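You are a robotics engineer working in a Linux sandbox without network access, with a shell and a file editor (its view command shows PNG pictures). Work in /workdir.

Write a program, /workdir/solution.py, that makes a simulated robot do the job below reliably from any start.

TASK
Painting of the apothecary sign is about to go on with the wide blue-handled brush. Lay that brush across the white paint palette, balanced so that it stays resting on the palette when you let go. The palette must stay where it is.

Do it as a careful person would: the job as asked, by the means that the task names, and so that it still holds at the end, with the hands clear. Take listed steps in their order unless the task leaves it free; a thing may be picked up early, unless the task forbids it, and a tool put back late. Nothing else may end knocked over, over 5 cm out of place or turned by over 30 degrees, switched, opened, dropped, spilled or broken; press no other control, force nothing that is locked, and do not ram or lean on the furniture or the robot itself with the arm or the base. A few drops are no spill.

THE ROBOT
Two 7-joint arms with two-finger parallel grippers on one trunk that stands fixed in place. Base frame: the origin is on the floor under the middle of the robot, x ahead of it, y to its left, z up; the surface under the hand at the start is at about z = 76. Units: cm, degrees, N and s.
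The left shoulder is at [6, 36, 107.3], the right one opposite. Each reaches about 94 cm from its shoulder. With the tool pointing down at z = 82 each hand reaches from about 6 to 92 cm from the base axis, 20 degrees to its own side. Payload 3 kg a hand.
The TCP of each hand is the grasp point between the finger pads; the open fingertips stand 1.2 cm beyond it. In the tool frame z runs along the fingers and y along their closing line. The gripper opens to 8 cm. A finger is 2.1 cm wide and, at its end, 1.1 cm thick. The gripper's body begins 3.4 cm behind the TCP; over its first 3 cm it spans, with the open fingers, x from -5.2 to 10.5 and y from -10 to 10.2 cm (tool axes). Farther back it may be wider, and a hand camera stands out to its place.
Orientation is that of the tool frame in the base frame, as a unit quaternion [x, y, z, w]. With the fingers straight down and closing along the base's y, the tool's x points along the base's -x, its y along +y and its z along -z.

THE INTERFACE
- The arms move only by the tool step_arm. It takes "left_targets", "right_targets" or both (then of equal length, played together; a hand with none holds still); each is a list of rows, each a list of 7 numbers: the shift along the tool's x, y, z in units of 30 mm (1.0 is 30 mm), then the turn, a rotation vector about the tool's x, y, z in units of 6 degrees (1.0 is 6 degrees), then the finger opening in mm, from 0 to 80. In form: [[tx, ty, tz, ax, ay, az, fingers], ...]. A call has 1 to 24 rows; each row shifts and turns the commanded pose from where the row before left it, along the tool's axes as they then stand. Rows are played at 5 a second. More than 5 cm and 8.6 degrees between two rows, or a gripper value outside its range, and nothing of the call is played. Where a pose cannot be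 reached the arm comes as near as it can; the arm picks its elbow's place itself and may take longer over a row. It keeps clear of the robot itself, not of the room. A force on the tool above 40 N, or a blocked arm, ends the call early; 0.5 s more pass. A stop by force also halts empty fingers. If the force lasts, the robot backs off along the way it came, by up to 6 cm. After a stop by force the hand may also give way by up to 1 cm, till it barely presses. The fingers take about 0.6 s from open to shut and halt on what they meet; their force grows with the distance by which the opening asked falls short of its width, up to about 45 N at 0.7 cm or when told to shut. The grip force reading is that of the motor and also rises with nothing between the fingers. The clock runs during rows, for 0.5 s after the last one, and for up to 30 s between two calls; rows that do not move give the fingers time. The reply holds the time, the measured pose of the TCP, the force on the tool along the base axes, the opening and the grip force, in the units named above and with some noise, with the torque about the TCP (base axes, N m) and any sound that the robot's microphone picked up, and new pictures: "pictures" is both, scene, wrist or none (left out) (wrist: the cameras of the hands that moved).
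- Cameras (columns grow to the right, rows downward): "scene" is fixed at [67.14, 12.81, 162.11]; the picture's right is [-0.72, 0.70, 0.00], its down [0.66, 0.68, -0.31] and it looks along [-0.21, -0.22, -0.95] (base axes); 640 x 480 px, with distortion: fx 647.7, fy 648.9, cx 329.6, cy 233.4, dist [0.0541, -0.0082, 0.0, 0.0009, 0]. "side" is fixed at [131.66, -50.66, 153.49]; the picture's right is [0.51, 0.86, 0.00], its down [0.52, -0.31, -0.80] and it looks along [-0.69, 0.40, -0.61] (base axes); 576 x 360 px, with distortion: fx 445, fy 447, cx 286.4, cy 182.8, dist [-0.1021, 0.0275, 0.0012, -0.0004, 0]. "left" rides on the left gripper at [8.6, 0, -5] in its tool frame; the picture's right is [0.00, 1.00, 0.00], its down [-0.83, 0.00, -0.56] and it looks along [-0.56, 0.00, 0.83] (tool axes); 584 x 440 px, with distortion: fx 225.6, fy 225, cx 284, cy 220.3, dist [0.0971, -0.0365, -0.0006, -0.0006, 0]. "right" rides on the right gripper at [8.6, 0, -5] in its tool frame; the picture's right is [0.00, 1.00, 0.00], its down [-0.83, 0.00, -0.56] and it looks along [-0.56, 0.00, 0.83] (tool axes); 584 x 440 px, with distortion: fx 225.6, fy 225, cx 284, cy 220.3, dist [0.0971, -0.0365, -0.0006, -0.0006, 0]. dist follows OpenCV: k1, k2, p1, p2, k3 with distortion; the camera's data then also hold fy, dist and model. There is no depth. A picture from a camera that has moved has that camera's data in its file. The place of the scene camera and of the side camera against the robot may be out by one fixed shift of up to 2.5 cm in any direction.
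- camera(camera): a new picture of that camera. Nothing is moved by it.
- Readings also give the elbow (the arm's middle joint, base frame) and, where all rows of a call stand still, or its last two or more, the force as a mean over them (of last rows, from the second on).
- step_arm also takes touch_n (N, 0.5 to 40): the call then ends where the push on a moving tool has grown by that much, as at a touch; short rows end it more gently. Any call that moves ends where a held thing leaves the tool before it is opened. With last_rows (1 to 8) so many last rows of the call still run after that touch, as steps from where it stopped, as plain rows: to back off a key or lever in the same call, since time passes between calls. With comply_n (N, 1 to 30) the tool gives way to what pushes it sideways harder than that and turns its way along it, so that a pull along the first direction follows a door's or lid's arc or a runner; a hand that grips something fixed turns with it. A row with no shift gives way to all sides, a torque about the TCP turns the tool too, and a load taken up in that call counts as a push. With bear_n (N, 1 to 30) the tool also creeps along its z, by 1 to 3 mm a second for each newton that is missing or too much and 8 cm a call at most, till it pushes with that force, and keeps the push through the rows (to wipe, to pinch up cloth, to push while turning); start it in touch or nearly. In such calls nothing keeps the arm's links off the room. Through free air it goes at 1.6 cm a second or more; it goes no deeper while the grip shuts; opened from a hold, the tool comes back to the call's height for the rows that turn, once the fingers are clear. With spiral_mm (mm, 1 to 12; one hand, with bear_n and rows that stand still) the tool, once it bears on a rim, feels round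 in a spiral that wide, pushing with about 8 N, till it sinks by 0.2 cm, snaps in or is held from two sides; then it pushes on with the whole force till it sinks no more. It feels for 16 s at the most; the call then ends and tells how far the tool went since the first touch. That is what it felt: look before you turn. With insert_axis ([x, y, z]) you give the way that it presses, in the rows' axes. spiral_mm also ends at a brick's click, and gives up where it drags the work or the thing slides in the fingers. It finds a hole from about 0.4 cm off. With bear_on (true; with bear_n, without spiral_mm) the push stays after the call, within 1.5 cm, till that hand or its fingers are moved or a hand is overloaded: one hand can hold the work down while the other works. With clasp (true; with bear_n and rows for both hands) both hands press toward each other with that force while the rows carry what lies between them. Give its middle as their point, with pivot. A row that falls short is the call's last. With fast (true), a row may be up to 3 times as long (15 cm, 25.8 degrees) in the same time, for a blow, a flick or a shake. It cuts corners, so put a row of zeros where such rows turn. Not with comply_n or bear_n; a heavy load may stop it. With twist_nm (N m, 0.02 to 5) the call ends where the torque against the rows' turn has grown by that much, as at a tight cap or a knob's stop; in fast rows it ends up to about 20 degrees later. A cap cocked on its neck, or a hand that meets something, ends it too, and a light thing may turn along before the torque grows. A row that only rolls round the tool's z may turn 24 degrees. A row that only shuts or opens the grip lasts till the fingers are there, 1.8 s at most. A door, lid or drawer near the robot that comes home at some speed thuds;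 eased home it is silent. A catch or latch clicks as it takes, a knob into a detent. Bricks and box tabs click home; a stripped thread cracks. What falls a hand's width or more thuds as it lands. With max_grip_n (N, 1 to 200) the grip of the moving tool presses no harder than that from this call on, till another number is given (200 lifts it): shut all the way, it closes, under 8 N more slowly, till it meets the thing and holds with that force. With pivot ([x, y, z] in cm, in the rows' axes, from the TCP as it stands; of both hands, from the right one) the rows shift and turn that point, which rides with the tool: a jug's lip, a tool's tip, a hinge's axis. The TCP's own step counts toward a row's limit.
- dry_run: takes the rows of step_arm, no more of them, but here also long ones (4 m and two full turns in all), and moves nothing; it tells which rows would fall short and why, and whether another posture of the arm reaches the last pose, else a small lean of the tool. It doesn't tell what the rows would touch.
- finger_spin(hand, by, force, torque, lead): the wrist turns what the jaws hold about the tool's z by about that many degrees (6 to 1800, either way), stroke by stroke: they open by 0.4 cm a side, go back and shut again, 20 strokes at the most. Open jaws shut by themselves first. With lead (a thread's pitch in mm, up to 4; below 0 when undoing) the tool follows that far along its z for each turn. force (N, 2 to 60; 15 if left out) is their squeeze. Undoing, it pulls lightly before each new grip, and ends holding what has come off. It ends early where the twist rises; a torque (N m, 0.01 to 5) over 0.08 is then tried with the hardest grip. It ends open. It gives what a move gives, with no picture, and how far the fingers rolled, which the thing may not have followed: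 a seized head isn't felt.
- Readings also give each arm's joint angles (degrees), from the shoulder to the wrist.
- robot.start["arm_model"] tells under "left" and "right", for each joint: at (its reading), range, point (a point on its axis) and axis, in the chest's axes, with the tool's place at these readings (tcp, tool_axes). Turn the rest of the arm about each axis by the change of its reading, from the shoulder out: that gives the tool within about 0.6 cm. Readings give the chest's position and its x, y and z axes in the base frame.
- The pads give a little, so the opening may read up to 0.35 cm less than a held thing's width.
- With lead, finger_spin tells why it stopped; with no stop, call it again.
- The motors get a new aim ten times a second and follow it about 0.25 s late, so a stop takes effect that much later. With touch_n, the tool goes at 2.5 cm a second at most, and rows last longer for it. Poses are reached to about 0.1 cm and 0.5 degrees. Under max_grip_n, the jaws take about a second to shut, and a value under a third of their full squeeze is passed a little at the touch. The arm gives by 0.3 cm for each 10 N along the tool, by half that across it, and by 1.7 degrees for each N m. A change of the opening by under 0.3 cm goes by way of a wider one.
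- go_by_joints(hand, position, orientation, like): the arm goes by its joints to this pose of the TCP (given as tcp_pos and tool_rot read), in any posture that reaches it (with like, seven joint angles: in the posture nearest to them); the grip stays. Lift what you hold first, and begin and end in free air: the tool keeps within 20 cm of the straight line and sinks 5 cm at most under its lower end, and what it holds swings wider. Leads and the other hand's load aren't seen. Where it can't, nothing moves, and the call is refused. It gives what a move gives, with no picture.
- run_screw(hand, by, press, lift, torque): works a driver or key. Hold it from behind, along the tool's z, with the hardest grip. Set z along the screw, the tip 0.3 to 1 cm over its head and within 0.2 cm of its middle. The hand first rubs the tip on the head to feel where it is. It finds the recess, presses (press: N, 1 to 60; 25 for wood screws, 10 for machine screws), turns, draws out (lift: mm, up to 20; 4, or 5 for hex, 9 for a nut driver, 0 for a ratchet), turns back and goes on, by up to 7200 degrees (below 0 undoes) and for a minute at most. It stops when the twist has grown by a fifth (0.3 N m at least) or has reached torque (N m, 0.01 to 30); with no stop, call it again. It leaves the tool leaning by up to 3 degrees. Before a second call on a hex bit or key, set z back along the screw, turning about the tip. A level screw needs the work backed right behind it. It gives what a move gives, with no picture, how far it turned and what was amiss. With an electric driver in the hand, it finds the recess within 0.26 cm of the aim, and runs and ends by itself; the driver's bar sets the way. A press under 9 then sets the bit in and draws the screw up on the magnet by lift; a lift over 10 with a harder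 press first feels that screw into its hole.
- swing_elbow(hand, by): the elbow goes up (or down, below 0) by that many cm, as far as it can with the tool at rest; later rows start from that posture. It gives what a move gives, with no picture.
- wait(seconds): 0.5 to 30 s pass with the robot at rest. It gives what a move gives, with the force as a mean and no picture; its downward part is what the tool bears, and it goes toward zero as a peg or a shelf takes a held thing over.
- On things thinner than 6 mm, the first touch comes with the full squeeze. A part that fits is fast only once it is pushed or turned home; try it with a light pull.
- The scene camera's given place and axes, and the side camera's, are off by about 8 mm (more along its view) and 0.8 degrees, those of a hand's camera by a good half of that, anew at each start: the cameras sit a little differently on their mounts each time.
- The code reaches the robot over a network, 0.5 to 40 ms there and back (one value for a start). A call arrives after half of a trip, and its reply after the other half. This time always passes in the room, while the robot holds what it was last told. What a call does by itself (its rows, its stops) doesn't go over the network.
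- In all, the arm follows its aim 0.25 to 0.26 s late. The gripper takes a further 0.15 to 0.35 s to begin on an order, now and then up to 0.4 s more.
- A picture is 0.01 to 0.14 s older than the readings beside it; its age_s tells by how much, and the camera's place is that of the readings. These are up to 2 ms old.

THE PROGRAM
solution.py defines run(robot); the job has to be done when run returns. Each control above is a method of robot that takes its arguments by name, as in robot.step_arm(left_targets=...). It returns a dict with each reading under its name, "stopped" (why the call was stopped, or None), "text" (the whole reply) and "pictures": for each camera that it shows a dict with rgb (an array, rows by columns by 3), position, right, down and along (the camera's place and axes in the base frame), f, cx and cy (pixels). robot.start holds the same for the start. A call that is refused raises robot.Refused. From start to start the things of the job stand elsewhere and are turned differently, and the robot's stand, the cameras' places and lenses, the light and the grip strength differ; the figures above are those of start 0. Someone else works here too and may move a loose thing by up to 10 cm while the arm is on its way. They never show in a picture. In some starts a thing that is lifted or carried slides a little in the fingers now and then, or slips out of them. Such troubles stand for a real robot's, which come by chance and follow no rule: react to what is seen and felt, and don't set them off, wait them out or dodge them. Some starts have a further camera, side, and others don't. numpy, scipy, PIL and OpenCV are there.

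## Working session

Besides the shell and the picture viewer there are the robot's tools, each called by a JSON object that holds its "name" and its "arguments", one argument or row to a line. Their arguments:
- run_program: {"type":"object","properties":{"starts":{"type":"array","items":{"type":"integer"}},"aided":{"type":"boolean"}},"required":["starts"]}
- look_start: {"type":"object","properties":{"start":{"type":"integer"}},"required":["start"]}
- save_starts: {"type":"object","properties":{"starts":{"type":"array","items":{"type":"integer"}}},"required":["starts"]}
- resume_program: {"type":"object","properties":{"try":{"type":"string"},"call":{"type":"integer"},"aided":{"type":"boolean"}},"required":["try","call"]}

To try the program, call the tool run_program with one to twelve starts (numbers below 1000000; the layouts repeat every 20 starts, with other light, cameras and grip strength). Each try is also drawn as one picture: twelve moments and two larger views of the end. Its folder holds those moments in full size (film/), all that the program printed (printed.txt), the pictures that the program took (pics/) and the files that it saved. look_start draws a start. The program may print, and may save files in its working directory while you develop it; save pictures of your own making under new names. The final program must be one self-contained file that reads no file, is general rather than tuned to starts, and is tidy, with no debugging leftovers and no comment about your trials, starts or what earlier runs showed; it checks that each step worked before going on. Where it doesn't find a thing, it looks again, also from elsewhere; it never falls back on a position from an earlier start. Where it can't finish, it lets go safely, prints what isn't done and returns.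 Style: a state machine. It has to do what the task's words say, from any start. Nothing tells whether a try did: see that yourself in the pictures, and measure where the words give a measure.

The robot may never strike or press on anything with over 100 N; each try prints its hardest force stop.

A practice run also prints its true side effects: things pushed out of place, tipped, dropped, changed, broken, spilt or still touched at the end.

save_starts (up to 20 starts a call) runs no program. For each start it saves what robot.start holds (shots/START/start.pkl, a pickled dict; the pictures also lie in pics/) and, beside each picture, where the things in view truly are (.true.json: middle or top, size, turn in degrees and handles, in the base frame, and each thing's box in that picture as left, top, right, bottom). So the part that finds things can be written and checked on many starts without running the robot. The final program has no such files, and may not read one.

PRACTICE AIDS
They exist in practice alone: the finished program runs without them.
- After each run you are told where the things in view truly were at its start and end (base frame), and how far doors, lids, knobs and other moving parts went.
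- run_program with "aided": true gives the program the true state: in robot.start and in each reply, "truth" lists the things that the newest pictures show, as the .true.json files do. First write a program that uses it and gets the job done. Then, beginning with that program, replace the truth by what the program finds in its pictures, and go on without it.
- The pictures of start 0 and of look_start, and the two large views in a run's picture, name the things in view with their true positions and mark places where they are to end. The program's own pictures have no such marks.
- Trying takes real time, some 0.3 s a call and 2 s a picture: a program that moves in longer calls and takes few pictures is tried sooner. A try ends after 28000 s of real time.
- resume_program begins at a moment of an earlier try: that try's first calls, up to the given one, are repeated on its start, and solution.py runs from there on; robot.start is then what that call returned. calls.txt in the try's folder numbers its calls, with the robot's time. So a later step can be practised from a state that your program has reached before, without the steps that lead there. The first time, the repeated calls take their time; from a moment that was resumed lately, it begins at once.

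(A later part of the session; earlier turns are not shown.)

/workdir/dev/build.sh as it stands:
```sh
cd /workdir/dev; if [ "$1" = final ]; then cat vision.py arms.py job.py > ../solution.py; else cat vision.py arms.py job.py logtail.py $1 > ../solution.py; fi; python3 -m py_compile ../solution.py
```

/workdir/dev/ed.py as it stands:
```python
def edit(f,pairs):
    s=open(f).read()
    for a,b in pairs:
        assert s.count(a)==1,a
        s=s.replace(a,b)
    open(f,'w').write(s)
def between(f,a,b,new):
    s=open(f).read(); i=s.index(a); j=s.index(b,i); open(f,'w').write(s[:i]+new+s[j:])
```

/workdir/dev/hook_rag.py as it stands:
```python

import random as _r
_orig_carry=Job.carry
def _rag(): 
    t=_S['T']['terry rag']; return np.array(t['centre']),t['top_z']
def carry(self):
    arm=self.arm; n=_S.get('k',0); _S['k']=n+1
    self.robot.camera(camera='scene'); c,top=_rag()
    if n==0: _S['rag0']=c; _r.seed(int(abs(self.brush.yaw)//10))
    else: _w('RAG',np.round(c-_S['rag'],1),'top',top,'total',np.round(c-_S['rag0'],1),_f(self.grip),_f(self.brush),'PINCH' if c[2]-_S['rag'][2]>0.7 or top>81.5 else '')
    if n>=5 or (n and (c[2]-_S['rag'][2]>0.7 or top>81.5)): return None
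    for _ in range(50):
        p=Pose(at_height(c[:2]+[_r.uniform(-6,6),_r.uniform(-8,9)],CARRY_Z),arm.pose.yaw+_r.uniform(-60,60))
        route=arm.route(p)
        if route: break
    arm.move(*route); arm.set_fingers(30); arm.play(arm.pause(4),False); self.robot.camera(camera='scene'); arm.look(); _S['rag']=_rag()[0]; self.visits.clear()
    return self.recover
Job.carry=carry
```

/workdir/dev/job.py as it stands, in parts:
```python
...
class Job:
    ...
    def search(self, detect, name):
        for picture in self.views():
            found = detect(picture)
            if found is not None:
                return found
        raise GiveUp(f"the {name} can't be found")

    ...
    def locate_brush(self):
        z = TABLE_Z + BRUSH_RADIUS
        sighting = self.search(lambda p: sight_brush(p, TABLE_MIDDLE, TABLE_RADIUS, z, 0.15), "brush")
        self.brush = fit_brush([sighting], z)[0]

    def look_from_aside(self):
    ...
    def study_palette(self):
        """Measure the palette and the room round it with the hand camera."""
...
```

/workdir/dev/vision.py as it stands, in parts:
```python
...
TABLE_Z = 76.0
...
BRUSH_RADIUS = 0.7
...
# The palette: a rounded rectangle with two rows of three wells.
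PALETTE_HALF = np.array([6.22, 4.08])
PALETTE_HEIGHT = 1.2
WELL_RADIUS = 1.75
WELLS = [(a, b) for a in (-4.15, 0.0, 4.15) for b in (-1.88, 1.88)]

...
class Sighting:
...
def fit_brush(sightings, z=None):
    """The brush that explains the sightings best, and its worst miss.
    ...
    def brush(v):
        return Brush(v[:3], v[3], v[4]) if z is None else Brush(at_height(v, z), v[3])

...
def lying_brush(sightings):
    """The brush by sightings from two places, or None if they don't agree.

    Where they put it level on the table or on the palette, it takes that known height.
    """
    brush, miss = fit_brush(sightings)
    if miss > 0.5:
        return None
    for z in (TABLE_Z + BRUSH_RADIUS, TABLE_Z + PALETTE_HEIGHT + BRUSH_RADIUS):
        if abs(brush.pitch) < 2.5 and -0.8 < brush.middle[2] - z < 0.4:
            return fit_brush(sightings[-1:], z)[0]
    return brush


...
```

{"name": "run_program", "arguments": {
  "starts": [60,62,64,66,70,72],
  "aided": true
}}

```text
start 60: the program ran to its end; ended at 188 s after 144 calls; force stops 0; side effects: brush wide is still touched; picture: runs/015_start60/film.png
truly, at the start (base frame, cm): varnish brush middle [50.6, 5.5, 76.7], turned -17.0 degrees; paint palette middle [74.3, -8.8, 76.6], turned -90.0 degrees; terry rag middle [60.7, -12.0, 76.9]; apothecary sign middle [68.6, -36.1, 76.6], turned -90.0 degrees; tube cap middle [49.8, 19.2, 78.4], turned 93.0 degrees; felt sheet middle [71.0, -36.7, 76.1]; tube cap middle [50.3, 29.5, 78.4], turned 87.0 degrees; lamp black paint tube middle [58.1, 19.6, 77.3], turned 93.0 degrees; antique gold paint tube middle [58.6, 29.0, 77.3], turned 87.0 degrees; tube cap middle [49.3, 36.3, 78.4], turned 92.0 degrees; copper paint tube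 middle [57.6, 36.7, 77.3], turned 92.0 degrees; lattice medallion middle [87.1, -20.4, 76.2], turned -90.0 degrees; letter o middle [84.3, -39.1, 76.2], turned -90.0 degrees; letter o middle [85.4, -37.5, 76.2], turned -90.0 degrees; letter y middle [88.6, -23.1, 76.2], turned -90.0 degrees; flat paint brush middle [53.8, -54.6, 76.7], turned 63.0 degrees
truly, at the end (base frame, cm): varnish brush middle [65.8, -24.0, 83.8], turned -46.0 degrees; paint palette middle [74.4, -8.6, 76.6], turned -89.0 degrees; terry rag middle [60.9, -12.4, 76.6]; apothecary sign middle [68.6, -36.1, 76.6], turned -90.0 degrees; felt sheet middle [71.0, -36.7, 76.1]; lattice medallion middle [87.1, -20.4, 76.2], turned -90.0 degrees; letter y middle [88.6, -23.1, 76.2], turned -90.0 degrees; letter a middle [89.4, -19.6, 76.2], turned -90.0 degrees; letter o middle [85.4, -37.5, 76.2], turned -90.0 degrees; letter c middle [89.2, -14.5, 76.2], turned -90.0 degrees; letter o middle [84.3, -39.1, 76.2], turned -90.0 degrees; letter m middle [87.2, -35.4, 76.2], turned -90.0 degrees; letter l middle [91.0, -22.9, 76.2], turned -90.0 degrees; lace medallion middle [90.8, -26.5, 76.2], turned -90.0 degrees; tube cap middle [49.8, 45.0, 78.4], turned 90.0 degrees; letter e middle [91.5, -23.2, 76.7], turned -90.0 degrees

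start 62: the program ran to its end; ended at 256 s after 189 calls; force stops 0; side effects: brush wide is still touched; picture: runs/015_start62/film.png
truly, at the start (base frame, cm): varnish brush middle [48.2, -6.9, 76.7], turned -87.0 degrees; paint palette middle [74.3, -13.8, 76.6], turned -90.0 degrees; lamp black paint tube middle [58.1, 14.6, 77.3], turned 93.0 degrees; tube cap middle [49.8, 14.2, 78.4], turned 93.0 degrees; antique gold paint tube middle [58.6, 24.0, 77.3], turned 87.0 degrees; apothecary sign middle [68.6, -41.1, 76.6], turned -90.0 degrees; tube cap middle [50.3, 24.5, 78.4], turned 87.0 degrees; flat paint brush middle [53.8, -59.6, 76.7], turned 63.0 degrees; felt sheet middle [71.0, -41.7, 76.1]; copper paint tube middle [57.6, 31.7, 77.3], turned 92.0 degrees; tube cap middle [57.7, -62.5, 78.4], turned 92.0 degrees; felt scrap middle [79.0, -1.4, 77.2]; tube cap middle [49.3, 31.3, 78.4], turned 92.0 degrees; pearl grey paint tube middle [66.0, -62.3, 77.3], turned 92.0 degrees; terry rag middle [60.7, -17.0, 76.9]; detail brush middle [78.0, 31.0, 76.3], turned -86.0 degrees
truly, at the end (base frame, cm): varnish brush middle [63.5, -18.5, 83.9], turned -121.0 degrees; paint palette middle [74.3, -13.8, 76.6], turned -90.0 degrees; terry rag middle [61.1, -16.2, 76.5]; felt scrap middle [79.0, -1.4, 77.2]; dragonfly middle [85.8, -10.0, 76.2], turned -90.0 degrees; lattice medallion middle [87.1, -25.4, 76.2], turned -90.0 degrees; apothecary sign middle [68.8, -41.3, 76.6], turned -90.0 degrees; letter c middle [89.2, -19.5, 76.2], turned -90.0 degrees; long full garland middle [89.7, -14.2, 76.2], turned -90.0 degrees; felt sheet middle [71.1, -41.9, 76.1]; letter a middle [89.4, -24.6, 76.2], turned -90.0 degrees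; letter y middle [88.6, -28.1, 76.2], turned -90.0 degrees; tube cap middle [49.8, 40.0, 78.4], turned 90.0 degrees; long slender garland middle [91.6, -12.5, 76.2], turned -90.0 degrees; short garland with two curls middle [92.5, -17.2, 76.2], turned -90.0 degrees; corner ornament middle [88.9, -4.0, 76.2], turned -90.0 degrees

start 64: the program ran to its end; ended at 167 s after 126 calls; force stops 0; side effects: brush wide is still touched; picture: runs/015_start64/film.png
truly, at the start (base frame, cm): varnish brush middle [53.3, -2.0, 76.7], turned 175.0 degrees; paint palette middle [74.3, -8.8, 76.6], turned -90.0 degrees; lamp black paint tube middle [58.1, 19.6, 77.3], turned 93.0 degrees; tube cap middle [49.8, 19.2, 78.4], turned 93.0 degrees; antique gold paint tube middle [58.6, 29.0, 77.3], turned 87.0 degrees; tube cap middle [50.3, 29.5, 78.4], turned 87.0 degrees; apothecary sign middle [68.6, -36.1, 76.6], turned -90.0 degrees; tube cap middle [49.3, 36.3, 78.4], turned 92.0 degrees; copper paint tube middle [57.6, 36.7, 77.3], turned 92.0 degrees; felt sheet middle [71.0, -36.7, 76.1]; flat paint brush middle [53.8, -54.6, 76.7], turned 63.0 degrees; tube cap middle [57.7, -57.5, 78.4], turned 92.0 degrees; felt scrap middle [79.0, 3.6, 77.2]; pearl grey paint tube middle [66.0, -57.3, 77.3], turned 92.0 degrees; terry rag middle [60.7, -12.0, 76.9]; olive green paint tube middle [58.1, 45.0, 77.3], turned 90.0 degrees
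truly, at the end (base frame, cm): varnish brush middle [56.3, -11.6, 84.0], turned -149.0 degrees; paint palette middle [74.3, -8.8, 76.6], turned -90.0 degrees; terry rag middle [58.0, -8.0, 76.5]; felt scrap middle [79.0, 3.6, 77.2]; apothecary sign middle [68.6, -36.1, 76.6], turned -90.0 degrees; tube cap middle [49.8, 45.0, 78.4], turned 90.0 degrees; tube cap middle [49.3, 36.3, 78.4], turned 92.0 degrees; dragonfly middle [85.8, -5.0, 76.2], turned -90.0 degrees; felt sheet middle [71.0, -36.7, 76.1]; lamp black paint tube middle [58.1, 19.6, 77.3], turned 93.0 degrees; tube cap middle [50.3, 29.5, 78.4], turned 87.0 degrees; tube cap middle [49.8, 19.2, 78.4], turned 93.0 degrees; olive green paint tube middle [58.1, 45.0, 77.3], turned 90.0 degrees; copper paint tube middle [57.6, 36.7, 77.3], turned 92.0 degrees; lattice medallion middle [87.1, -20.4, 76.2], turned -90.0 degrees; letter c middle [89.2, -14.5, 76.2], turned -90.0 degrees

start 66: the program ran to its end; ended at 58 s after 39 calls; force stops 0; side effects: brush wide is still touched; picture: runs/015_start66/film.png
truly, at the start (base frame, cm): varnish brush middle [48.6, -6.8, 76.7], turned 65.0 degrees; paint palette middle [74.3, -13.8, 76.6], turned -90.0 degrees; lamp black paint tube middle [58.1, 14.6, 77.3], turned 93.0 degrees; tube cap middle [49.8, 14.2, 78.4], turned 93.0 degrees; antique gold paint tube middle [58.6, 24.0, 77.3], turned 87.0 degrees; tube cap middle [50.3, 24.5, 78.4], turned 87.0 degrees; terry rag middle [60.7, -17.0, 76.9]; copper paint tube middle [57.6, 31.7, 77.3], turned 92.0 degrees; felt scrap middle [79.0, -1.4, 77.2]; tube cap middle [49.3, 31.3, 78.4], turned 92.0 degrees; detail brush middle [78.0, 31.0, 76.3], turned -86.0 degrees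; apothecary sign middle [68.6, -41.1, 76.6], turned -90.0 degrees; mixing cup middle [92.0, 15.0, 79.5], turned -90.0 degrees; olive green paint tube middle [58.1, 40.0, 77.3], turned 90.0 degrees; felt sheet middle [71.0, -41.7, 76.1]; dragonfly middle [85.8, -10.0, 76.2], turned -90.0 degrees
truly, at the end (base frame, cm): varnish brush middle [65.1, -8.7, 83.8], turned 63.0 degrees; paint palette middle [74.3, -13.8, 76.6], turned -90.0 degrees; terry rag middle [61.5, -15.4, 78.4]; felt scrap middle [79.0, -1.4, 77.2]; dragonfly middle [85.8, -10.0, 76.2], turned -90.0 degrees; lamp black paint tube middle [58.1, 14.6, 77.3], turned 93.0 degrees; long full garland middle [89.7, -14.2, 76.2], turned -90.0 degrees; corner ornament middle [88.9, -4.0, 76.2], turned -90.0 degrees; letter c middle [89.2, -19.5, 76.2], turned -90.0 degrees; long slender garland middle [91.6, -12.5, 76.2], turned -90.0 degrees; lattice medallion middle [87.1, -25.4, 76.2], turned -90.0 degrees; tube cap middle [49.8, 14.2, 78.4], turned 93.0 degrees; short garland with one curl middle [92.8, -12.8, 76.2], turned -89.0 degrees; letter a middle [89.4, -24.6, 76.2], turned -90.0 degrees; short garland with two curls middle [92.5, -17.2, 76.2], turned -90.0 degrees; tube cap middle [49.3, 31.3, 78.4], turned 92.0 degrees

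start 70: the program ran to its end; ended at 139 s after 106 calls; force stops 0; side effects: brush wide is still touched; rag is still touched; picture: runs/015_start70/film.png
truly, at the start (base frame, cm): varnish brush middle [56.6, -8.1, 76.7], turned -90.0 degrees; paint palette middle [79.3, -8.8, 76.6], turned -90.0 degrees; tube cap middle [54.8, 19.2, 78.4], turned 93.0 degrees; flat paint brush middle [58.8, -54.6, 76.7], turned 63.0 degrees; apothecary sign middle [73.6, -36.1, 76.6], turned -90.0 degrees; lamp black paint tube middle [63.1, 19.6, 77.3], turned 93.0 degrees; tube cap middle [62.7, -57.5, 78.4], turned 92.0 degrees; tube cap middle [55.3, 29.5, 78.4], turned 87.0 degrees; felt sheet middle [76.0, -36.7, 76.1]; antique gold paint tube middle [63.6, 29.0, 77.3], turned 87.0 degrees; pearl grey paint tube middle [71.0, -57.3, 77.3], turned 92.0 degrees; tube cap middle [54.3, 36.3, 78.4], turned 92.0 degrees; terry rag middle [65.7, -12.0, 76.9]; copper paint tube middle [62.6, 36.7, 77.3], turned 92.0 degrees; dragonfly middle [85.0, -55.1, 76.2], turned -89.0 degrees; tube cap middle [54.8, 45.0, 78.4], turned 90.0 degrees
truly, at the end (base frame, cm): varnish brush middle [62.4, -12.9, 84.1], turned -139.0 degrees; paint palette middle [79.3, -8.8, 76.6], turned -90.0 degrees; terry rag middle [64.5, -11.1, 78.7]; felt scrap middle [84.0, 3.6, 77.2]; dragonfly middle [90.8, -5.0, 76.2], turned -90.0 degrees; apothecary sign middle [73.6, -36.1, 76.6], turned -90.0 degrees; felt sheet middle [76.0, -36.7, 76.1]; tube cap middle [54.8, 45.0, 78.4], turned 90.0 degrees; lattice medallion middle [92.1, -20.4, 76.2], turned -90.0 degrees; tube cap middle [54.3, 36.3, 78.4], turned 92.0 degrees; letter c middle [94.2, -14.5, 76.2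], turned -90.0 degrees; long full garland middle [94.7, -9.2, 76.2], turned -90.0 degrees; lamp black paint tube middle [63.1, 19.6, 77.3], turned 93.0 degrees; letter a middle [94.4, -19.6, 76.2], turned -90.0 degrees; tube cap middle [54.8, 19.2, 78.4], turned 93.0 degrees; tube cap middle [55.3, 29.5, 78.4], turned 87.0 degrees

start 72: the program ran to its end; ended at 88 s after 56 calls; force stops 0; side effects: brush wide is still touched; rag is still touched; picture: runs/015_start72/film.png
truly, at the start (base frame, cm): varnish brush middle [55.8, 3.7, 76.7], turned 80.0 degrees; paint palette middle [79.3, -3.8, 76.6], turned -90.0 degrees; tube cap middle [54.8, 24.2, 78.4], turned 93.0 degrees; lamp black paint tube middle [63.1, 24.6, 77.3], turned 93.0 degrees; tube cap middle [55.3, 34.5, 78.4], turned 87.0 degrees; antique gold paint tube middle [63.6, 34.0, 77.3], turned 87.0 degrees; terry rag middle [65.7, -7.0, 76.9]; apothecary sign middle [73.6, -31.1, 76.6], turned -90.0 degrees; tube cap middle [54.3, 41.3, 78.4], turned 92.0 degrees; copper paint tube middle [62.6, 41.7, 77.3], turned 92.0 degrees; felt sheet middle [76.0, -31.7, 76.1]; flat paint brush middle [58.8, -49.6, 76.7], turned 63.0 degrees; tube cap middle [54.8, 50.0, 78.4], turned 90.0 degrees; olive green paint tube middle [63.1, 50.0, 77.3], turned 90.0 degrees; detail brush middle [83.0, 41.0, 76.3], turned -86.0 degrees; felt scrap middle [84.0, 8.6, 77.2]
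truly, at the end (base frame, cm): varnish brush middle [61.3, -9.5, 82.4], turned 92.0 degrees; paint palette middle [79.3, -3.8, 76.6], turned -90.0 degrees; terry rag middle [64.3, -8.6, 77.7]; apothecary sign middle [73.6, -31.1, 76.6], turned -90.0 degrees; felt sheet middle [76.0, -31.7, 76.1]; tube cap middle [54.3, 41.3, 78.4], turned 92.0 degrees; tube cap middle [55.3, 34.5, 78.4], turned 87.0 degrees; tube cap middle [54.8, 50.0, 78.4], turned 90.0 degrees; lattice medallion middle [92.1, -15.4, 76.2], turned -90.0 degrees; felt scrap middle [84.0, 8.6, 77.2]; dragonfly middle [90.8, 0.0, 76.2], turned -90.0 degrees; copper paint tube middle [62.6, 41.7, 77.3], turned 92.0 degrees; letter y middle [93.6, -18.1, 76.2], turned -90.0 degrees; letter c middle [94.2, -9.5, 76.2], turned -90.0 degrees; letter a middle [94.4, -14.6, 76.2], turned -90.0 degrees; tube cap middle [54.8, 24.2, 78.4], turned 93.0 degrees
```

```bash
cd /workdir; cat > dev/lsrag.sh <<'E'
for d in /workdir/runs/$1_*; do echo "$(basename $d): $(grep -oP '^STATE \K\w{4}' $d/log.txt | tr '\n' ' ' | sed -E 's/reco (loca )?//g; s/reac gras lift/PICK/g; s/surv loca loca stud//')"; awk '/^STATE grasp/{g=1} g&&/in tool/{match($0,/w [0-9.]+/); w=substr($0,RSTART,RLENGTH); match($0,/B \[.*/); last=w" "substr($0,RSTART); g=0} /^RAG/{print "   ",$0,"|",last}' $d/log.txt | sed -E 's/ft\[[^]]*\]//; s/ +/ /g; s/total \[[^]]*\]//'; done
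E
sh dev/lsrag.sh 015
```

```text
015_start60:  reac retr PICK PICK reac gras retr PICK PICK PICK PICK 
 RAG [0. 0. 0.] top 79.3  Grip(-3.00 l0) Brush(57.6 -3.0 76.7 y2 p0.0) | w 1.23 B [57.9, -2.9, 76.7] 2.0 35 in tool [ 3.3 -0.1 0.8] 
 RAG [ 0.1 -0.1 -0.1] top 78.6  Grip(-2.00 l0) Brush(60.7 -12.2 77.9 y-1 p0.0) | w 1.26 B [60.9, -12.2, 77.4] -2.0 1 in tool [2.2 0. 1.2] 
 RAG [0. 0. 0.] top 78.6  Grip(-2.00 l0) Brush(63.3 -9.1 77.3 y-37 p-3.3) | w 1.23 B [63.5, -9.4, 77.4] -37.0 175 in tool [ 2.5 -0. 0.6] 
 RAG [0. 0. 0.] top 78.7  Grip(-4.00 l0) Brush(56.9 -7.7 77.2 y-43 p3.7) | w 1.26 B [57.2, -7.9, 77.2] -44.0 176 in tool [4.3 0.1 0.7] 
 RAG [0. 0. 0.] top 78.4  Grip(-2.00 l0) Brush(65.5 -23.8 77.9 y-46 p0.0) | w 1.23 B [65.8, -23.9, 77.9] -46.0 176 in tool [ 2.3 -0. 0.7] 
015_start62:  PICK PICK PICK PICK PICK PICK reac gras retr PICK PICK PICK 
 RAG [0. 0. 0.] top 78.2  Grip(-2.00 l0) Brush(58.6 -20.0 76.7 y-137 p0.0) | w 1.29 B [58.3, -20.3, 77.4] -137.0 3 in tool [ 2.5 -0.1 0.6] 
 RAG [0. 0. 0.] top 78.2  Grip(-2.00 l0) Brush(64.6 -26.9 77.0 y-152 p-3.4) | w 1.26 B [64.4, -27.2, 77.5] -152.0 4 in tool [ 2.3 -0. 0.7] 
 RAG [ 0. -0.1 0. ] top 78.1  Grip(-2.00 l0) Brush(65.6 -26.2 77.1 y-150 p-3.7) | w 1.27 B [65.4, -26.5, 77.6] -150.0 170 in tool [2.3 0. 0.7] 
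 RAG [ 0. 0. -0.1] top 78.0  Grip(-1.00 l0) Brush(59.9 -21.6 76.7 y-152 p0.0) | w 1.31 B [59.5, -21.9, 77.4] -152.0 146 in tool [ 1.5 -0. 0.6] 
 RAG [0.1 0.2 0. ] top 78.0  Grip(-1.00 l0) Brush(63.9 -18.0 76.7 y-121 p0.0) | w 1.25 B [63.6, -18.4, 77.4] -121.0 162 in tool [1.6 0. 0.5] 
015_start64:  PICK PICK PICK PICK PICK PICK 
 RAG [ 0.1 0.2 -0.1] top 78.5  Grip(-2.00 l0) Brush(60.2 -6.8 76.7 y-131 p0.0) | w 1.26 B [60.2, -6.8, 77.4] -132.0 1 in tool [ 2.1 -0. 0.5] 
 RAG [-0.9 0.4 -0.1] top 77.5  Grip(-2.00 l0) Brush(56.5 -8.7 76.8 y-105 p-3.2) | w 1.24 B [56.5, -8.7, 77.3] -105.0 17 in tool [ 2.1 -0. 0.3] 
 RAG [0. 0. 0.] top 77.4  Grip(-2.00 l0) Brush(59.7 -18.0 76.7 y-159 p0.0) | w 1.24 B [59.7, -18.0, 77.4] -159.0 2 in tool [1.9 0. 1. ] 
 RAG [-2. 3.5 0.1] top 77.6  Grip(-2.00 l0) Brush(56.1 -6.5 76.8 y171 p-5.6) | w 1.3 B [56.1, -6.5, 77.6] 171.0 8 in tool [2. 0. 0.] 
 RAG [ 0.1 -0.1 0. ] top 77.5  Grip(-2.00 l0) Brush(56.2 -11.6 76.7 y-148 p0.0) | w 1.24 B [56.3, -11.6, 77.4] -149.0 5 in tool [ 2. -0. 0.6] 
015_start66:  PICK PICK 
 RAG [0.8 1.6 1.5] top 83.4  Grip(-2.00 l0) Brush(64.9 -9.1 76.9 y63 p-5.1) PINCH | w 1.29 B [65.0, -8.8, 77.4] 62.0 7 in tool [ 2.1 -0. 0.3] 
015_start70:  PICK PICK PICK PICK PICK 
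 RAG [-0.7 0.5 -0.1] top 78.1  Grip(-2.00 l0) Brush(59.8 -4.2 76.7 y-126 p0.0) | w 1.26 B [59.6, -4.4, 76.7] -126.0 0 in tool [2.2 0. 1.1] 
 RAG [0. 0. 0.] top 77.6  Grip(-1.00 l0) Brush(64.6 -15.4 76.7 y-154 p0.0) | w 1.27 B [64.0, -15.6, 77.3] -154.0 176 in tool [1.8 0. 0.7] 
 RAG [0. 0. 0.] top 77.5  Grip(-2.00 l0) Brush(69.6 -16.7 77.9 y-138 p0.0) | w 1.26 B [69.4, -16.8, 77.6] -138.0 174 in tool [2.3 0. 1. ] 
 RAG [-0.4 0. 2.2] top 83.9  Grip(-3.00 l0) Brush(62.7 -12.5 76.9 y-139 p-3.4) PINCH | w 1.25 B [62.4, -12.9, 77.6] -139.0 161 in tool [3.4 0. 0. ] 
015_start72:  PICK PICK PICK 
 RAG [-1.5 -1.4 1. ] top 83.9  Grip(-3.00 l0) Brush(61.3 -10.0 76.8 y93 p-2.5) PINCH | w 1.21 B [61.2, -9.1, 77.2] 94.0 16 in tool [ 4.1 -0.1 0.3] 
```

```bash
cd /workdir/dev; cat > zerr.py <<'E'
import re,glob,numpy as np,sys
R=[]
for f in sorted(glob.glob('/workdir/runs/*/log.txt')):
    if int(f.split('/')[3][:3])<int(sys.argv[1]): continue
    L=open(f).read().split('\n'); 
    for i,l in enumerate(L):
        if 'lying_brush' in l and 'None' not in l:
            j=i
            while 'sight_brush' not in L[j]: j-=1
            m=re.search(r'Brush\((\S+) (\S+) (\S+) y(\S+) p(\S+)\) (\S+)',L[j+1]); t=re.search(r'B \[(\S+), (\S+), (\S+)\] (\S+) (\d+)',L[j-1])
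            if m and t:
                v=list(map(float,m.groups())); T=list(map(float,t.groups()))
                R.append((f.split('/')[3],v[2]-T[2],v[4],T[2],T[4],'b1' in L[j]))
import itertools
for k,g in itertools.groupby(R,key=lambda r:r[0]):
    g=list(g); print(k,' '.join('%.1f'%r[1] for r in g),'| p',' '.join('%.1f'%r[2] for r in g if r[3]==76.7))
e=np.array([r[1] for r in R]); print(e.mean(),e.std())
E
python3 zerr.py 9
```

```text
012_start55 -0.5 -0.2 -0.5 -0.4 -0.5 -0.4 -0.5 -0.4 -0.5 -0.5 -0.5 -0.4 -0.5 -0.4 | p 0.6
012_start56 -0.3 -0.3 -0.4 | p -0.1 -0.1
012_start57 -0.3 -0.3 | p 0.6 0.9
012_start61 -0.1 | p 0.7
013_start55 -0.3 0.0 -0.3 -0.3 -0.3 | p 0.7 1.2 1.5
013_start56 -0.3 | p -0.1
013_start58 -0.4 -0.4 -0.3 -0.4 -0.3 | p 0.4 1.3 1.3
013_start59 -0.2 -0.3 -0.3 -0.3 -0.3 -0.3 | p -0.0 -0.0 0.4 0.5
014_start60 -0.2 -0.3 0.1 -0.1 | p 0.8 0.5 2.3
014_start62 -0.2 -0.2 -0.2 | p 0.7 0.7
014_start63 -0.4 -0.4 | p -0.0 -0.1
014_start64 -0.4 -0.3 | p 0.9
014_start65 -0.2 -0.3 | p 0.2
014_start66 -0.3 -0.1 -0.2 -0.3 -0.3 | p 0.4
014_start67 0.0 0.0 -0.1 | p 1.5 1.6
014_start68 0.0 0.0 | p 0.9
015_start60 -0.1 -0.2 -0.1 -0.3 -0.3 -0.1 0.0 0.2 | p 0.8 0.7 1.4
015_start62 -0.5 -0.5 -0.5 -0.5 -0.6 -0.5 -0.5 -0.6 -0.5 -0.5 | p 0.6 0.4
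015_start64 -0.4 -0.4 -0.3 -0.4 -0.5 -0.3 | p 0.7
015_start66 -0.3 -0.3 | p 0.4
015_start70 -0.4 -0.5 -0.5 -0.4 -0.5 | p 0.3 0.2
015_start72 -0.2 -0.3 -0.3 | p 0.3 0.0
-0.3127659574468104 0.16192593693991805
```

```bash
cd /workdir/dev; python3 - <<'E'
import re,glob,numpy as np
A={};B={};C={}
for f in sorted(glob.glob('/workdir/runs/*/log.txt')):
    if int(f.split('/')[3][:3])<8: continue
    s=int(f.split('/')[3].split('start')[1]); L=open(f).read()
    m=re.search(r'STATE study_palette.*\n.*\n\s+find_palette Pal\(.* s(\S+)\)\n\s+find_palette Pal\(.* s(\S+)\)',L)
    if m: A[s]=float(m[1]); B[s]=float(m[2])
    m=re.search(r'find_palette Pal\(.* s(\S+)\)\nSTATE line_up',L)
    if m: C[s]=float(m[1])
for X in (A,B,C): v=np.array(list(X.values())); print(len(v),v.mean().round(4),v.std().round(4))
print({s:(A[s],B[s],C.get(s)) for s in A})
E
```

```text
28 1.0068 0.0201
28 0.9996 0.0028
29 0.9859 0.011
{41: (1.032, 0.997, 0.99), 44: (0.988, 0.999, 0.986), 51: (0.985, 1.0, 0.99), 40: (0.993, 0.999, 0.984), 42: (0.983, 1.0, 0.987), 43: (0.996, 1.003, 0.983), 45: (1.045, 0.992, 0.962), 47: (1.001, 1.002, 0.994), 48: (0.98, 1.0, 1.001), 50: (1.04, 1.004, 0.997), 52: (0.994, 1.001, 0.991), 53: (0.999, 0.999, 0.996), 54: (0.992, 0.998, 0.993), 55: (1.023, 0.999, 0.983), 56: (0.995, 0.999, 0.967), 57: (1.026, 1.004, 0.976), 61: (1.015, 1.0, 0.992), 58: (1.053, 1.0, 0.976), 59: (0.996, 1.002, 0.978), 60: (0.999, 1.001, 0.997), 62: (1.024, 0.996, 0.986), 63: (0.991, 0.993, 0.958), 64: (0.985, 0.999, 0.983), 65: (1.005, 1.0, 0.981), 66: (1.016, 1.0, 0.998), 67: (1.033, 1.001, 1.002), 68: (0.992, 1.004, 1.0), 70: (1.009, 0.998, None)}
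```

```bash
cd /workdir/dev; python3 - <<'E'
from ed import *
edit('vision.py',[
('np.array([6.22, 4.08])','np.array([6.3, 4.13])'),
('WELL_RADIUS = 1.75','WELL_RADIUS = 1.77'),
('(-4.15, 0.0, 4.15) for b in (-1.88, 1.88)','(-4.2, 0.0, 4.2) for b in (-1.9, 1.9)'),
('Where they put it level on the table or on the palette, it takes that known height.','Where they put it level on the table, it takes that known height.'),
('''    for z in (TABLE_Z + BRUSH_RADIUS, TABLE_Z + PALETTE_HEIGHT + BRUSH_RADIUS):
        if abs(brush.pitch) < 2.5 and -0.8 < brush.middle[2] - z < 0.4:
            return fit_brush(sightings[-1:], z)[0]
    return brush
''','''    z = TABLE_Z + BRUSH_RADIUS
    on_table = abs(brush.pitch) < 2.5 and brush.middle[2] < z + 0.35
    return fit_brush(sightings[-1:], z)[0] if on_table else brush
'''),
])
E
sh build.sh hook_rag.py
```

```text
(no output)
```

{"name": "run_program", "arguments": {
  "starts": [64,66,70,72,74,75],
  "aided": true
}}

```text
start 64: the program ran to its end; ended at 161 s after 123 calls; force stops 0; side effects: brush wide is still touched; picture: runs/016_start64/film.png
truly, at the start (base frame, cm): varnish brush middle [53.3, -2.0, 76.7], turned 175.0 degrees; paint palette middle [74.3, -8.8, 76.6], turned -90.0 degrees; lamp black paint tube middle [58.1, 19.6, 77.3], turned 93.0 degrees; tube cap middle [49.8, 19.2, 78.4], turned 93.0 degrees; antique gold paint tube middle [58.6, 29.0, 77.3], turned 87.0 degrees; tube cap middle [50.3, 29.5, 78.4], turned 87.0 degrees; apothecary sign middle [68.6, -36.1, 76.6], turned -90.0 degrees; tube cap middle [49.3, 36.3, 78.4], turned 92.0 degrees; copper paint tube middle [57.6, 36.7, 77.3], turned 92.0 degrees; felt sheet middle [71.0, -36.7, 76.1]; flat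 paint brush middle [53.8, -54.6, 76.7], turned 63.0 degrees; tube cap middle [57.7, -57.5, 78.4], turned 92.0 degrees; felt scrap middle [79.0, 3.6, 77.2]; pearl grey paint tube middle [66.0, -57.3, 77.3], turned 92.0 degrees; terry rag middle [60.7, -12.0, 76.9]; olive green paint tube middle [58.1, 45.0, 77.3], turned 90.0 degrees
truly, at the end (base frame, cm): varnish brush middle [59.4, -14.9, 83.6], turned -144.0 degrees; paint palette middle [74.3, -8.8, 76.6], turned -90.0 degrees; terry rag middle [60.1, -12.0, 76.6]; apothecary sign middle [68.6, -36.1, 76.6], turned -90.0 degrees; felt sheet middle [71.0, -36.7, 76.1]; felt scrap middle [79.0, 3.6, 77.2]; tube cap middle [49.8, 45.0, 78.4], turned 90.0 degrees; tube cap middle [49.3, 36.3, 78.4], turned 92.0 degrees; dragonfly middle [85.8, -5.0, 76.2], turned -90.0 degrees; lattice medallion middle [87.1, -20.4, 76.2], turned -90.0 degrees; letter c middle [89.2, -14.5, 76.2], turned -90.0 degrees; tube cap middle [50.3, 29.5, 78.4], turned 87.0 degrees; letter a middle [89.4, -19.6, 76.2], turned -90.0 degrees; letter y middle [88.6, -23.1, 76.2], turned -90.0 degrees; long full garland middle [89.7, -9.2, 76.2], turned -90.0 degrees; olive green paint tube middle [58.1, 45.0, 77.3], turned 90.0 degrees

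start 66: the program ran to its end; ended at 131 s after 89 calls; force stops 0; side effects: brush wide is still touched; rag is still touched; picture: runs/016_start66/film.png
truly, at the start (base frame, cm): varnish brush middle [48.6, -6.8, 76.7], turned 65.0 degrees; paint palette middle [74.3, -13.8, 76.6], turned -90.0 degrees; lamp black paint tube middle [58.1, 14.6, 77.3], turned 93.0 degrees; tube cap middle [49.8, 14.2, 78.4], turned 93.0 degrees; antique gold paint tube middle [58.6, 24.0, 77.3], turned 87.0 degrees; tube cap middle [50.3, 24.5, 78.4], turned 87.0 degrees; terry rag middle [60.7, -17.0, 76.9]; copper paint tube middle [57.6, 31.7, 77.3], turned 92.0 degrees; felt scrap middle [79.0, -1.4, 77.2]; tube cap middle [49.3, 31.3, 78.4], turned 92.0 degrees; detail brush middle [78.0, 31.0, 76.3], turned -86.0 degrees; apothecary sign middle [68.6, -41.1, 76.6], turned -90.0 degrees; mixing cup middle [92.0, 15.0, 79.5], turned -90.0 degrees; olive green paint tube middle [58.1, 40.0, 77.3], turned 90.0 degrees; felt sheet middle [71.0, -41.7, 76.1]; dragonfly middle [85.8, -10.0, 76.2], turned -90.0 degrees
truly, at the end (base frame, cm): varnish brush middle [57.0, -23.1, 84.2], turned 86.0 degrees; paint palette middle [74.3, -13.8, 76.6], turned -90.0 degrees; terry rag middle [59.5, -17.3, 77.7]; apothecary sign middle [68.7, -41.1, 76.6], turned -91.0 degrees; felt sheet middle [71.1, -41.8, 76.1]; tube cap middle [49.3, 31.3, 78.4], turned 92.0 degrees; olive green paint tube middle [58.1, 40.0, 77.3], turned 90.0 degrees; lattice medallion middle [87.1, -25.4, 76.2], turned -90.0 degrees; felt scrap middle [79.0, -1.4, 77.2]; copper paint tube middle [57.6, 31.7, 77.3], turned 92.0 degrees; dragonfly middle [85.8, -10.0, 76.2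], turned -90.0 degrees; letter y middle [88.6, -28.1, 76.2], turned -90.0 degrees; tube cap middle [50.3, 24.5, 78.4], turned 87.0 degrees; letter a middle [89.4, -24.6, 76.2], turned -90.0 degrees; letter c middle [89.2, -19.5, 76.2], turned -90.0 degrees; flat paint brush middle [53.7, -59.6, 76.7], turned 64.0 degrees

start 70: the program ran to its end; ended at 202 s after 154 calls; force stops 0; side effects: brush wide is still touched; picture: runs/016_start70/film.png
truly, at the start (base frame, cm): varnish brush middle [56.6, -8.1, 76.7], turned -90.0 degrees; paint palette middle [79.3, -8.8, 76.6], turned -90.0 degrees; tube cap middle [54.8, 19.2, 78.4], turned 93.0 degrees; flat paint brush middle [58.8, -54.6, 76.7], turned 63.0 degrees; apothecary sign middle [73.6, -36.1, 76.6], turned -90.0 degrees; lamp black paint tube middle [63.1, 19.6, 77.3], turned 93.0 degrees; tube cap middle [62.7, -57.5, 78.4], turned 92.0 degrees; tube cap middle [55.3, 29.5, 78.4], turned 87.0 degrees; felt sheet middle [76.0, -36.7, 76.1]; antique gold paint tube middle [63.6, 29.0, 77.3], turned 87.0 degrees; pearl grey paint tube middle [71.0, -57.3, 77.3], turned 92.0 degrees; tube cap middle [54.3, 36.3, 78.4], turned 92.0 degrees; terry rag middle [65.7, -12.0, 76.9]; copper paint tube middle [62.6, 36.7, 77.3], turned 92.0 degrees; dragonfly middle [85.0, -55.1, 76.2], turned -89.0 degrees; tube cap middle [54.8, 45.0, 78.4], turned 90.0 degrees
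truly, at the end (base frame, cm): varnish brush middle [61.9, -6.8, 83.7], turned -69.0 degrees; paint palette middle [79.3, -8.8, 76.6], turned -90.0 degrees; terry rag middle [64.8, -10.9, 76.5]; lamp black paint tube middle [63.1, 19.6, 77.3], turned 93.0 degrees; felt scrap middle [84.0, 3.6, 77.2]; tube cap middle [54.8, 19.2, 78.4], turned 93.0 degrees; tube cap middle [54.8, 45.0, 78.4], turned 90.0 degrees; tube cap middle [54.3, 36.3, 78.4], turned 92.0 degrees; dragonfly middle [90.8, -5.0, 76.2], turned -90.0 degrees; tube cap middle [55.3, 29.5, 78.4], turned 87.0 degrees; olive green paint tube middle [63.1, 45.0, 77.3], turned 90.0 degrees; copper paint tube middle [62.6, 36.7, 77.3], turned 92.0 degrees; apothecary sign middle [73.6, -36.1, 76.6], turned -90.0 degrees; antique gold paint tube middle [63.6, 29.0, 77.3], turned 87.0 degrees; long full garland middle [94.7, -9.2, 76.2], turned -90.0 degrees; corner ornament middle [94.0, 1.0, 76.2], turned -90.0 degrees

start 72: the program ran to its end; ended at 286 s after 206 calls; force stops 0; side effects: brush wide is still touched; picture: runs/016_start72/film.png
truly, at the start (base frame, cm): varnish brush middle [55.8, 3.7, 76.7], turned 80.0 degrees; paint palette middle [79.3, -3.8, 76.6], turned -90.0 degrees; tube cap middle [54.8, 24.2, 78.4], turned 93.0 degrees; lamp black paint tube middle [63.1, 24.6, 77.3], turned 93.0 degrees; tube cap middle [55.3, 34.5, 78.4], turned 87.0 degrees; antique gold paint tube middle [63.6, 34.0, 77.3], turned 87.0 degrees; terry rag middle [65.7, -7.0, 76.9]; apothecary sign middle [73.6, -31.1, 76.6], turned -90.0 degrees; tube cap middle [54.3, 41.3, 78.4], turned 92.0 degrees; copper paint tube middle [62.6, 41.7, 77.3], turned 92.0 degrees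; felt sheet middle [76.0, -31.7, 76.1]; flat paint brush middle [58.8, -49.6, 76.7], turned 63.0 degrees; tube cap middle [54.8, 50.0, 78.4], turned 90.0 degrees; olive green paint tube middle [63.1, 50.0, 77.3], turned 90.0 degrees; detail brush middle [83.0, 41.0, 76.3], turned -86.0 degrees; felt scrap middle [84.0, 8.6, 77.2]
truly, at the end (base frame, cm): varnish brush middle [65.4, -4.8, 83.8], turned -102.0 degrees; paint palette middle [79.3, -3.8, 76.6], turned -90.0 degrees; terry rag middle [66.9, -7.4, 76.6]; felt scrap middle [84.0, 8.6, 77.2]; dragonfly middle [90.8, 0.0, 76.2], turned -90.0 degrees; lamp black paint tube middle [63.1, 24.6, 77.3], turned 93.0 degrees; tube cap middle [54.8, 24.2, 78.4], turned 93.0 degrees; tube cap middle [54.3, 41.3, 78.4], turned 92.0 degrees; long full garland middle [94.7, -4.2, 76.2], turned -90.0 degrees; letter c middle [94.2, -9.5, 76.2], turned -90.0 degrees; corner ornament middle [94.0, 6.0, 76.2], turned -90.0 degrees; tube cap middle [54.8, 50.0, 78.4], turned 90.0 degrees; lattice medallion middle [92.1, -15.4, 76.2], turned -90.0 degrees; tube cap middle [55.3, 34.5, 78.4], turned 87.0 degrees; apothecary sign middle [73.6, -31.1, 76.6], turned -90.0 degrees; long slender garland middle [96.6, -2.5, 76.2], turned -90.0 degrees

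start 74: the program ran to its end; ended at 329 s after 210 calls; force stops 0; side effects: brush wide is still touched; picture: runs/016_start74/film.png
truly, at the start (base frame, cm): varnish brush middle [52.4, -9.1, 76.7], turned 64.0 degrees; paint palette middle [79.3, -13.8, 76.6], turned -90.0 degrees; tube cap middle [54.8, 14.2, 78.4], turned 93.0 degrees; lamp black paint tube middle [63.1, 14.6, 77.3], turned 93.0 degrees; tube cap middle [55.3, 24.5, 78.4], turned 87.0 degrees; antique gold paint tube middle [63.6, 24.0, 77.3], turned 87.0 degrees; apothecary sign middle [73.6, -41.1, 76.6], turned -90.0 degrees; felt sheet middle [76.1, -41.7, 76.1]; tube cap middle [54.3, 31.3, 78.4], turned 92.0 degrees; copper paint tube middle [62.6, 31.7, 77.3], turned 92.0 degrees; terry rag middle [65.7, -17.0, 76.9]; flat paint brush middle [58.8, -59.6, 76.7], turned 63.0 degrees; tube cap middle [62.7, -62.5, 78.4], turned 92.0 degrees; tube cap middle [54.8, 40.0, 78.4], turned 90.0 degrees; olive green paint tube middle [63.1, 40.0, 77.3], turned 90.0 degrees; pearl grey paint tube middle [71.0, -62.3, 77.3], turned 92.0 degrees
truly, at the end (base frame, cm): varnish brush middle [68.1, -15.7, 83.6], turned 104.0 degrees; paint palette middle [79.3, -13.8, 76.6], turned -90.0 degrees; terry rag middle [65.3, -16.9, 76.6]; felt scrap middle [84.0, -1.3, 77.2]; apothecary sign middle [73.6, -41.1, 76.6], turned -90.0 degrees; dragonfly middle [90.8, -10.0, 76.2], turned -90.0 degrees; lattice medallion middle [92.1, -25.3, 76.2], turned -90.0 degrees; felt sheet middle [76.0, -41.7, 76.1]; letter c middle [94.2, -19.5, 76.2], turned -90.0 degrees; letter a middle [94.4, -24.6, 76.2], turned -90.0 degrees; long full garland middle [94.7, -14.1,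 76.2], turned -90.0 degrees; letter y middle [93.6, -28.1, 76.2], turned -90.0 degrees; long slender garland middle [96.6, -12.5, 76.2], turned -90.0 degrees; letter q middle [96.4, -24.6, 76.2], turned -90.0 degrees; tube cap middle [54.8, 40.0, 78.4], turned 90.0 degrees; short garland with two curls middle [97.5, -17.2, 76.2], turned -90.0 degrees

start 75: the program ran to its end; ended at 164 s after 123 calls; force stops 0; side effects: brush wide is still touched; picture: runs/016_start75/film.png
truly, at the start (base frame, cm): varnish brush middle [62.6, 8.5, 76.7], turned -171.0 degrees; paint palette middle [79.3, -3.8, 76.6], turned -90.0 degrees; tube cap middle [54.8, 24.2, 78.4], turned 93.0 degrees; lamp black paint tube middle [63.1, 24.6, 77.3], turned 93.0 degrees; tube cap middle [55.3, 34.5, 78.4], turned 87.0 degrees; antique gold paint tube middle [63.6, 34.0, 77.3], turned 87.0 degrees; tube cap middle [54.3, 41.3, 78.4], turned 92.0 degrees; copper paint tube middle [62.6, 41.7, 77.3], turned 92.0 degrees; terry rag middle [65.7, -7.0, 76.9]; apothecary sign middle [73.6, -31.1, 76.6], turned -90.0 degrees; tube cap middle [54.8, 50.0, 78.4], turned 90.0 degrees; olive green paint tube middle [63.1, 50.0, 77.3], turned 90.0 degrees; felt scrap middle [84.0, 8.6, 77.2]; felt sheet middle [76.0, -31.7, 76.1]; detail brush middle [83.0, 41.0, 76.3], turned -86.0 degrees; flat paint brush middle [58.8, -49.6, 76.7], turned 63.0 degrees
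truly, at the end (base frame, cm): varnish brush middle [63.7, -12.4, 83.6], turned -128.0 degrees; paint palette middle [79.3, -3.8, 76.6], turned -90.0 degrees; terry rag middle [65.8, -7.3, 76.6]; apothecary sign middle [73.7, -31.3, 76.6], turned -90.0 degrees; felt sheet middle [76.1, -31.9, 76.1]; felt scrap middle [84.0, 8.6, 77.2]; dragonfly middle [90.8, 0.0, 76.2], turned -90.0 degrees; lattice medallion middle [92.1, -15.4, 76.2], turned -90.0 degrees; tube cap middle [54.3, 41.3, 78.4], turned 92.0 degrees; letter c middle [94.2, -9.5, 76.2], turned -90.0 degrees; letter a middle [94.4, -14.6, 76.2], turned -90.0 degrees; letter y middle [93.6, -18.1, 76.2], turned -90.0 degrees; tube cap middle [54.8, 50.0, 78.4], turned 90.0 degrees; tube cap middle [55.3, 34.5, 78.4], turned 87.0 degrees; long full garland middle [94.7, -4.2, 76.2], turned -90.0 degrees; letter q middle [96.4, -14.7, 76.2], turned -90.0 degrees
```

```bash
cd /workdir; sh dev/lsrag.sh 016; cd dev; python3 zerr.py 16; grep -h "left the tool" ../runs/01[56]*/log.txt | wc -l
```

```text
016_start64:  PICK PICK PICK PICK PICK PICK 
 RAG [0. 0. 0.] top 79.1  Grip(-2.00 l0) Brush(60.2 -7.1 77.5 y-131 p0.2) | w 1.26 B [60.4, -6.6, 77.3] -131.0 2 in tool [1.5 0.1 1. ] 
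 RAG [-0.7 0.3 -0.1] top 78.3  Grip(-2.00 l0) Brush(55.4 -8.4 76.7 y-95 p0.0) | w 1.23 B [55.4, -8.0, 76.7] -94.0 31 in tool [ 1.6 -0.1 1.2] 
 RAG [0. 0. 0.] top 78.3  Grip(-2.00 l0) Brush(58.3 -16.0 77.5 y-152 p-1.0) | w 1.27 B [58.8, -15.9, 77.4] -152.0 135 in tool [ 1.7 -0.1 0.9] 
 RAG [0. 0. 0.] top 78.3  Grip(-1.00 l0) Brush(56.3 -8.0 77.4 y176 p-5.9) | w 1.28 B [56.8, -8.0, 77.3] 176.0 174 in tool [0.6 0. 0.9] 
 RAG [0. 0. 0.] top 78.3  Grip(-1.00 l0) Brush(59.1 -15.3 77.5 y-144 p-0.3) | w 1.28 B [59.4, -14.9, 77.4] -144.0 179 in tool [0.5 0.1 0.9] 
016_start66:  PICK PICK reac gras retr reac gras retr PICK 
 RAG [0. 0.1 0. ] top 78.9  Grip(-2.00 l0) Brush(64.7 -9.2 77.1 y63 p-5.4) | w 1.3 B [64.7, -9.1, 77.2] 63.0 6 in tool [ 2. -0. 0.7] 
 RAG [-1.1 -0.6 1.1] top 83.7  Grip(-1.00 l0) Brush(56.9 -23.2 77.2 y86 p4.3) PINCH | w 1.25 B [57.0, -23.2, 77.4] 85.0 56 in tool [ 1. -0. 0.4] 
016_start70:  PICK PICK reac gras retr PICK PICK PICK PICK PICK 
 RAG [-0.9 1.1 -0.3] top 77.6  Grip(-1.00 l0) Brush(49.8 -0.5 76.7 y-17 p0.0) | w 1.27 B [50.1, -0.4, 76.7] -17.0 31 in tool [1.3 0. 0.7] 
 RAG [0. 0. 0.] top 77.6  Grip(-2.00 l0) Brush(69.4 -16.1 77.2 y-36 p-2.7) | w 1.26 B [69.6, -16.1, 77.2] -36.0 146 in tool [2.3 0. 0.7] 
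 RAG [0. 0. 0.] top 77.6  Grip(-2.00 l0) Brush(72.7 -16.9 76.8 y-25 p-3.3) | w 1.28 B [72.8, -16.9, 76.9] -24.0 176 in tool [2. 0. 0.7] 
 RAG [0. 0. 0.] top 77.6  Grip(-2.00 l0) Brush(65.8 -12.5 77.4 y-21 p-0.2) | w 1.24 B [65.9, -12.4, 77.4] -21.0 177 in tool [ 2.2 -0. 0.8] 
 RAG [0. 0. 0.] top 77.6  Grip(-2.00 l0) Brush(61.7 -6.8 77.4 y-69 p-0.1) | w 1.25 B [61.8, -6.9, 77.3] -69.0 179 in tool [2.2 0.1 0.8] 
016_start72:  PICK PICK chan reac gras retr reac gras retr reac gras retr PICK chan PICK PICK PICK PICK 
 RAG [0. 0. 0.] top 78.6  Grip(-3.00 l0) Brush(62.3 -9.6 77.3 y95 p-0.5) | w 1.21 B [62.2, -9.0, 77.4] 95.0 7 in tool [ 3.7 -0. 0.7] 
 RAG [ 1.2 -0.3 0. ] top 78.7  Grip(-3.00 l6) Brush(58.2 -1.9 76.7 y54 p0.0) | w 1.22 B [58.6, -1.5, 76.7] 54.0 0 in tool [3.5 0. 1.2] 
 RAG [0. 0. 0.] top 78.7  Grip(-3.00 l0) Brush(64.5 -7.0 77.2 y-7 p-0.4) | w 1.25 B [65.1, -7.1, 77.3] -7.0 32 in tool [3.8 0.1 0.7] 
 RAG [0. 0. 0.1] top 78.3  Grip(-3.00 l0) Brush(67.9 -17.2 78.0 y-57 p-5.8) | w 1.24 B [68.2, -17.6, 78.0] -56.0 7 in tool [ 3.6 -0.1 0.8] 
 RAG [0. 0. 0.] top 78.2  Grip(-3.00 l0) Brush(65.4 -4.2 77.3 y-102 p0.1) | w 1.23 B [65.4, -4.8, 77.4] -102.0 28 in tool [ 3.6 -0. 0.6] 
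016_start74:  PICK PICK reac gras retr reac gras retr reac gras retr PICK PICK PICK PICK PICK PICK 
 RAG [-0.5 0.1 -0.1] top 78.5  Grip(-2.00 l0) Brush(70.1 -8.9 77.1 y59 p-5.7) | w 1.25 B [70.5, -8.4, 77.1] 60.0 5 in tool [ 2.7 -0. 0.7] 
 RAG [0.1 0. 0. ] top 78.2  Grip(-3.00 l0) Brush(63.0 -23.0 77.3 y74 p-1.0) | w 1.24 B [63.2, -22.4, 77.4] 74.0 1 in tool [ 3.7 -0. 0.5] 
 RAG [0. 0. 0.] top 78.2  Grip(-2.00 l0) Brush(66.6 -9.0 77.1 y59 p-5.6) | w 1.26 B [67.0, -8.5, 77.2] 58.0 6 in tool [2.7 0.1 0.6] 
 RAG [0. 0. 0.1] top 78.3  Grip(-2.00 l0) Brush(68.4 -18.6 77.4 y96 p-2.5) | w 1.28 B [68.5, -18.0, 77.4] 96.0 5 in tool [2.7 0. 0.7] 
 RAG [0. 0. 0.1] top 78.3  Grip(-2.00 l0) Brush(68.2 -16.4 77.3 y104 p-1.9) | w 1.27 B [68.1, -15.7, 77.4] 104.0 2 in tool [ 2.9 -0. 0.7] 
016_start75:  PICK PICK PICK PICK PICK PICK 
 RAG [-0.1 0. 0. ] top 78.6  Grip(-3.00 l0) Brush(64.1 -3.9 77.4 y-115 p1.0) | w 1.27 B [64.0, -4.2, 77.4] -115.0 31 in tool [3.3 0. 0.7] 
 RAG [0. 0. 0.] top 78.5  Grip(-3.00 l0) Brush(63.7 -5.3 77.5 y-92 p0.7) | w 1.24 B [63.6, -5.6, 77.4] -92.0 30 in tool [ 3.2 -0. 0.8] 
 RAG [0. 0. 0.] top 78.3  Grip(-3.00 l0) Brush(63.8 -13.8 77.4 y-134 p-2.6) | w 1.24 B [63.6, -14.0, 77.3] -135.0 41 in tool [3.3 0. 0.9] 
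 RAG [0. 0. 0.] top 78.3  Grip(-3.00 l0) Brush(61.7 -4.5 77.2 y-171 p-5.2) | w 1.27 B [61.4, -4.6, 77.1] -172.0 6 in tool [3.3 0.1 1. ] 
 RAG [0. 0. 0.] top 78.3  Grip(-3.00 l0) Brush(63.8 -12.1 77.4 y-128 p-1.2) | w 1.26 B [63.6, -12.4, 77.4] -128.0 1 in tool [3.3 0. 0.9] 
016_start64 0.1 0.1 0.2 0.1 0.1 0.1 | p 0.8 1.5
016_start66 0.0 -0.1 0.0 0.0 0.0 | p 0.4
016_start70 0.1 0.0 0.0 0.0 0.0 -0.1 0.0 0.1 | p 0.3 0.8 0.2 1.2
016_start72 0.0 -0.1 0.0 0.9 1.0 0.9 0.5 -0.1 -0.1 0.0 -0.1 | p 0.3 0.7 1.2 0.6 1.1 0.7 0.2
016_start74 0.0 0.0 0.0 0.0 0.0 -0.1 -0.1 -0.1 -0.1 0.0 -0.1 | p -0.2
016_start75 0.1 0.0 0.1 0.0 0.1 0.0 | p 0.3
0.0723404255319132 0.24728494001306575
8
```

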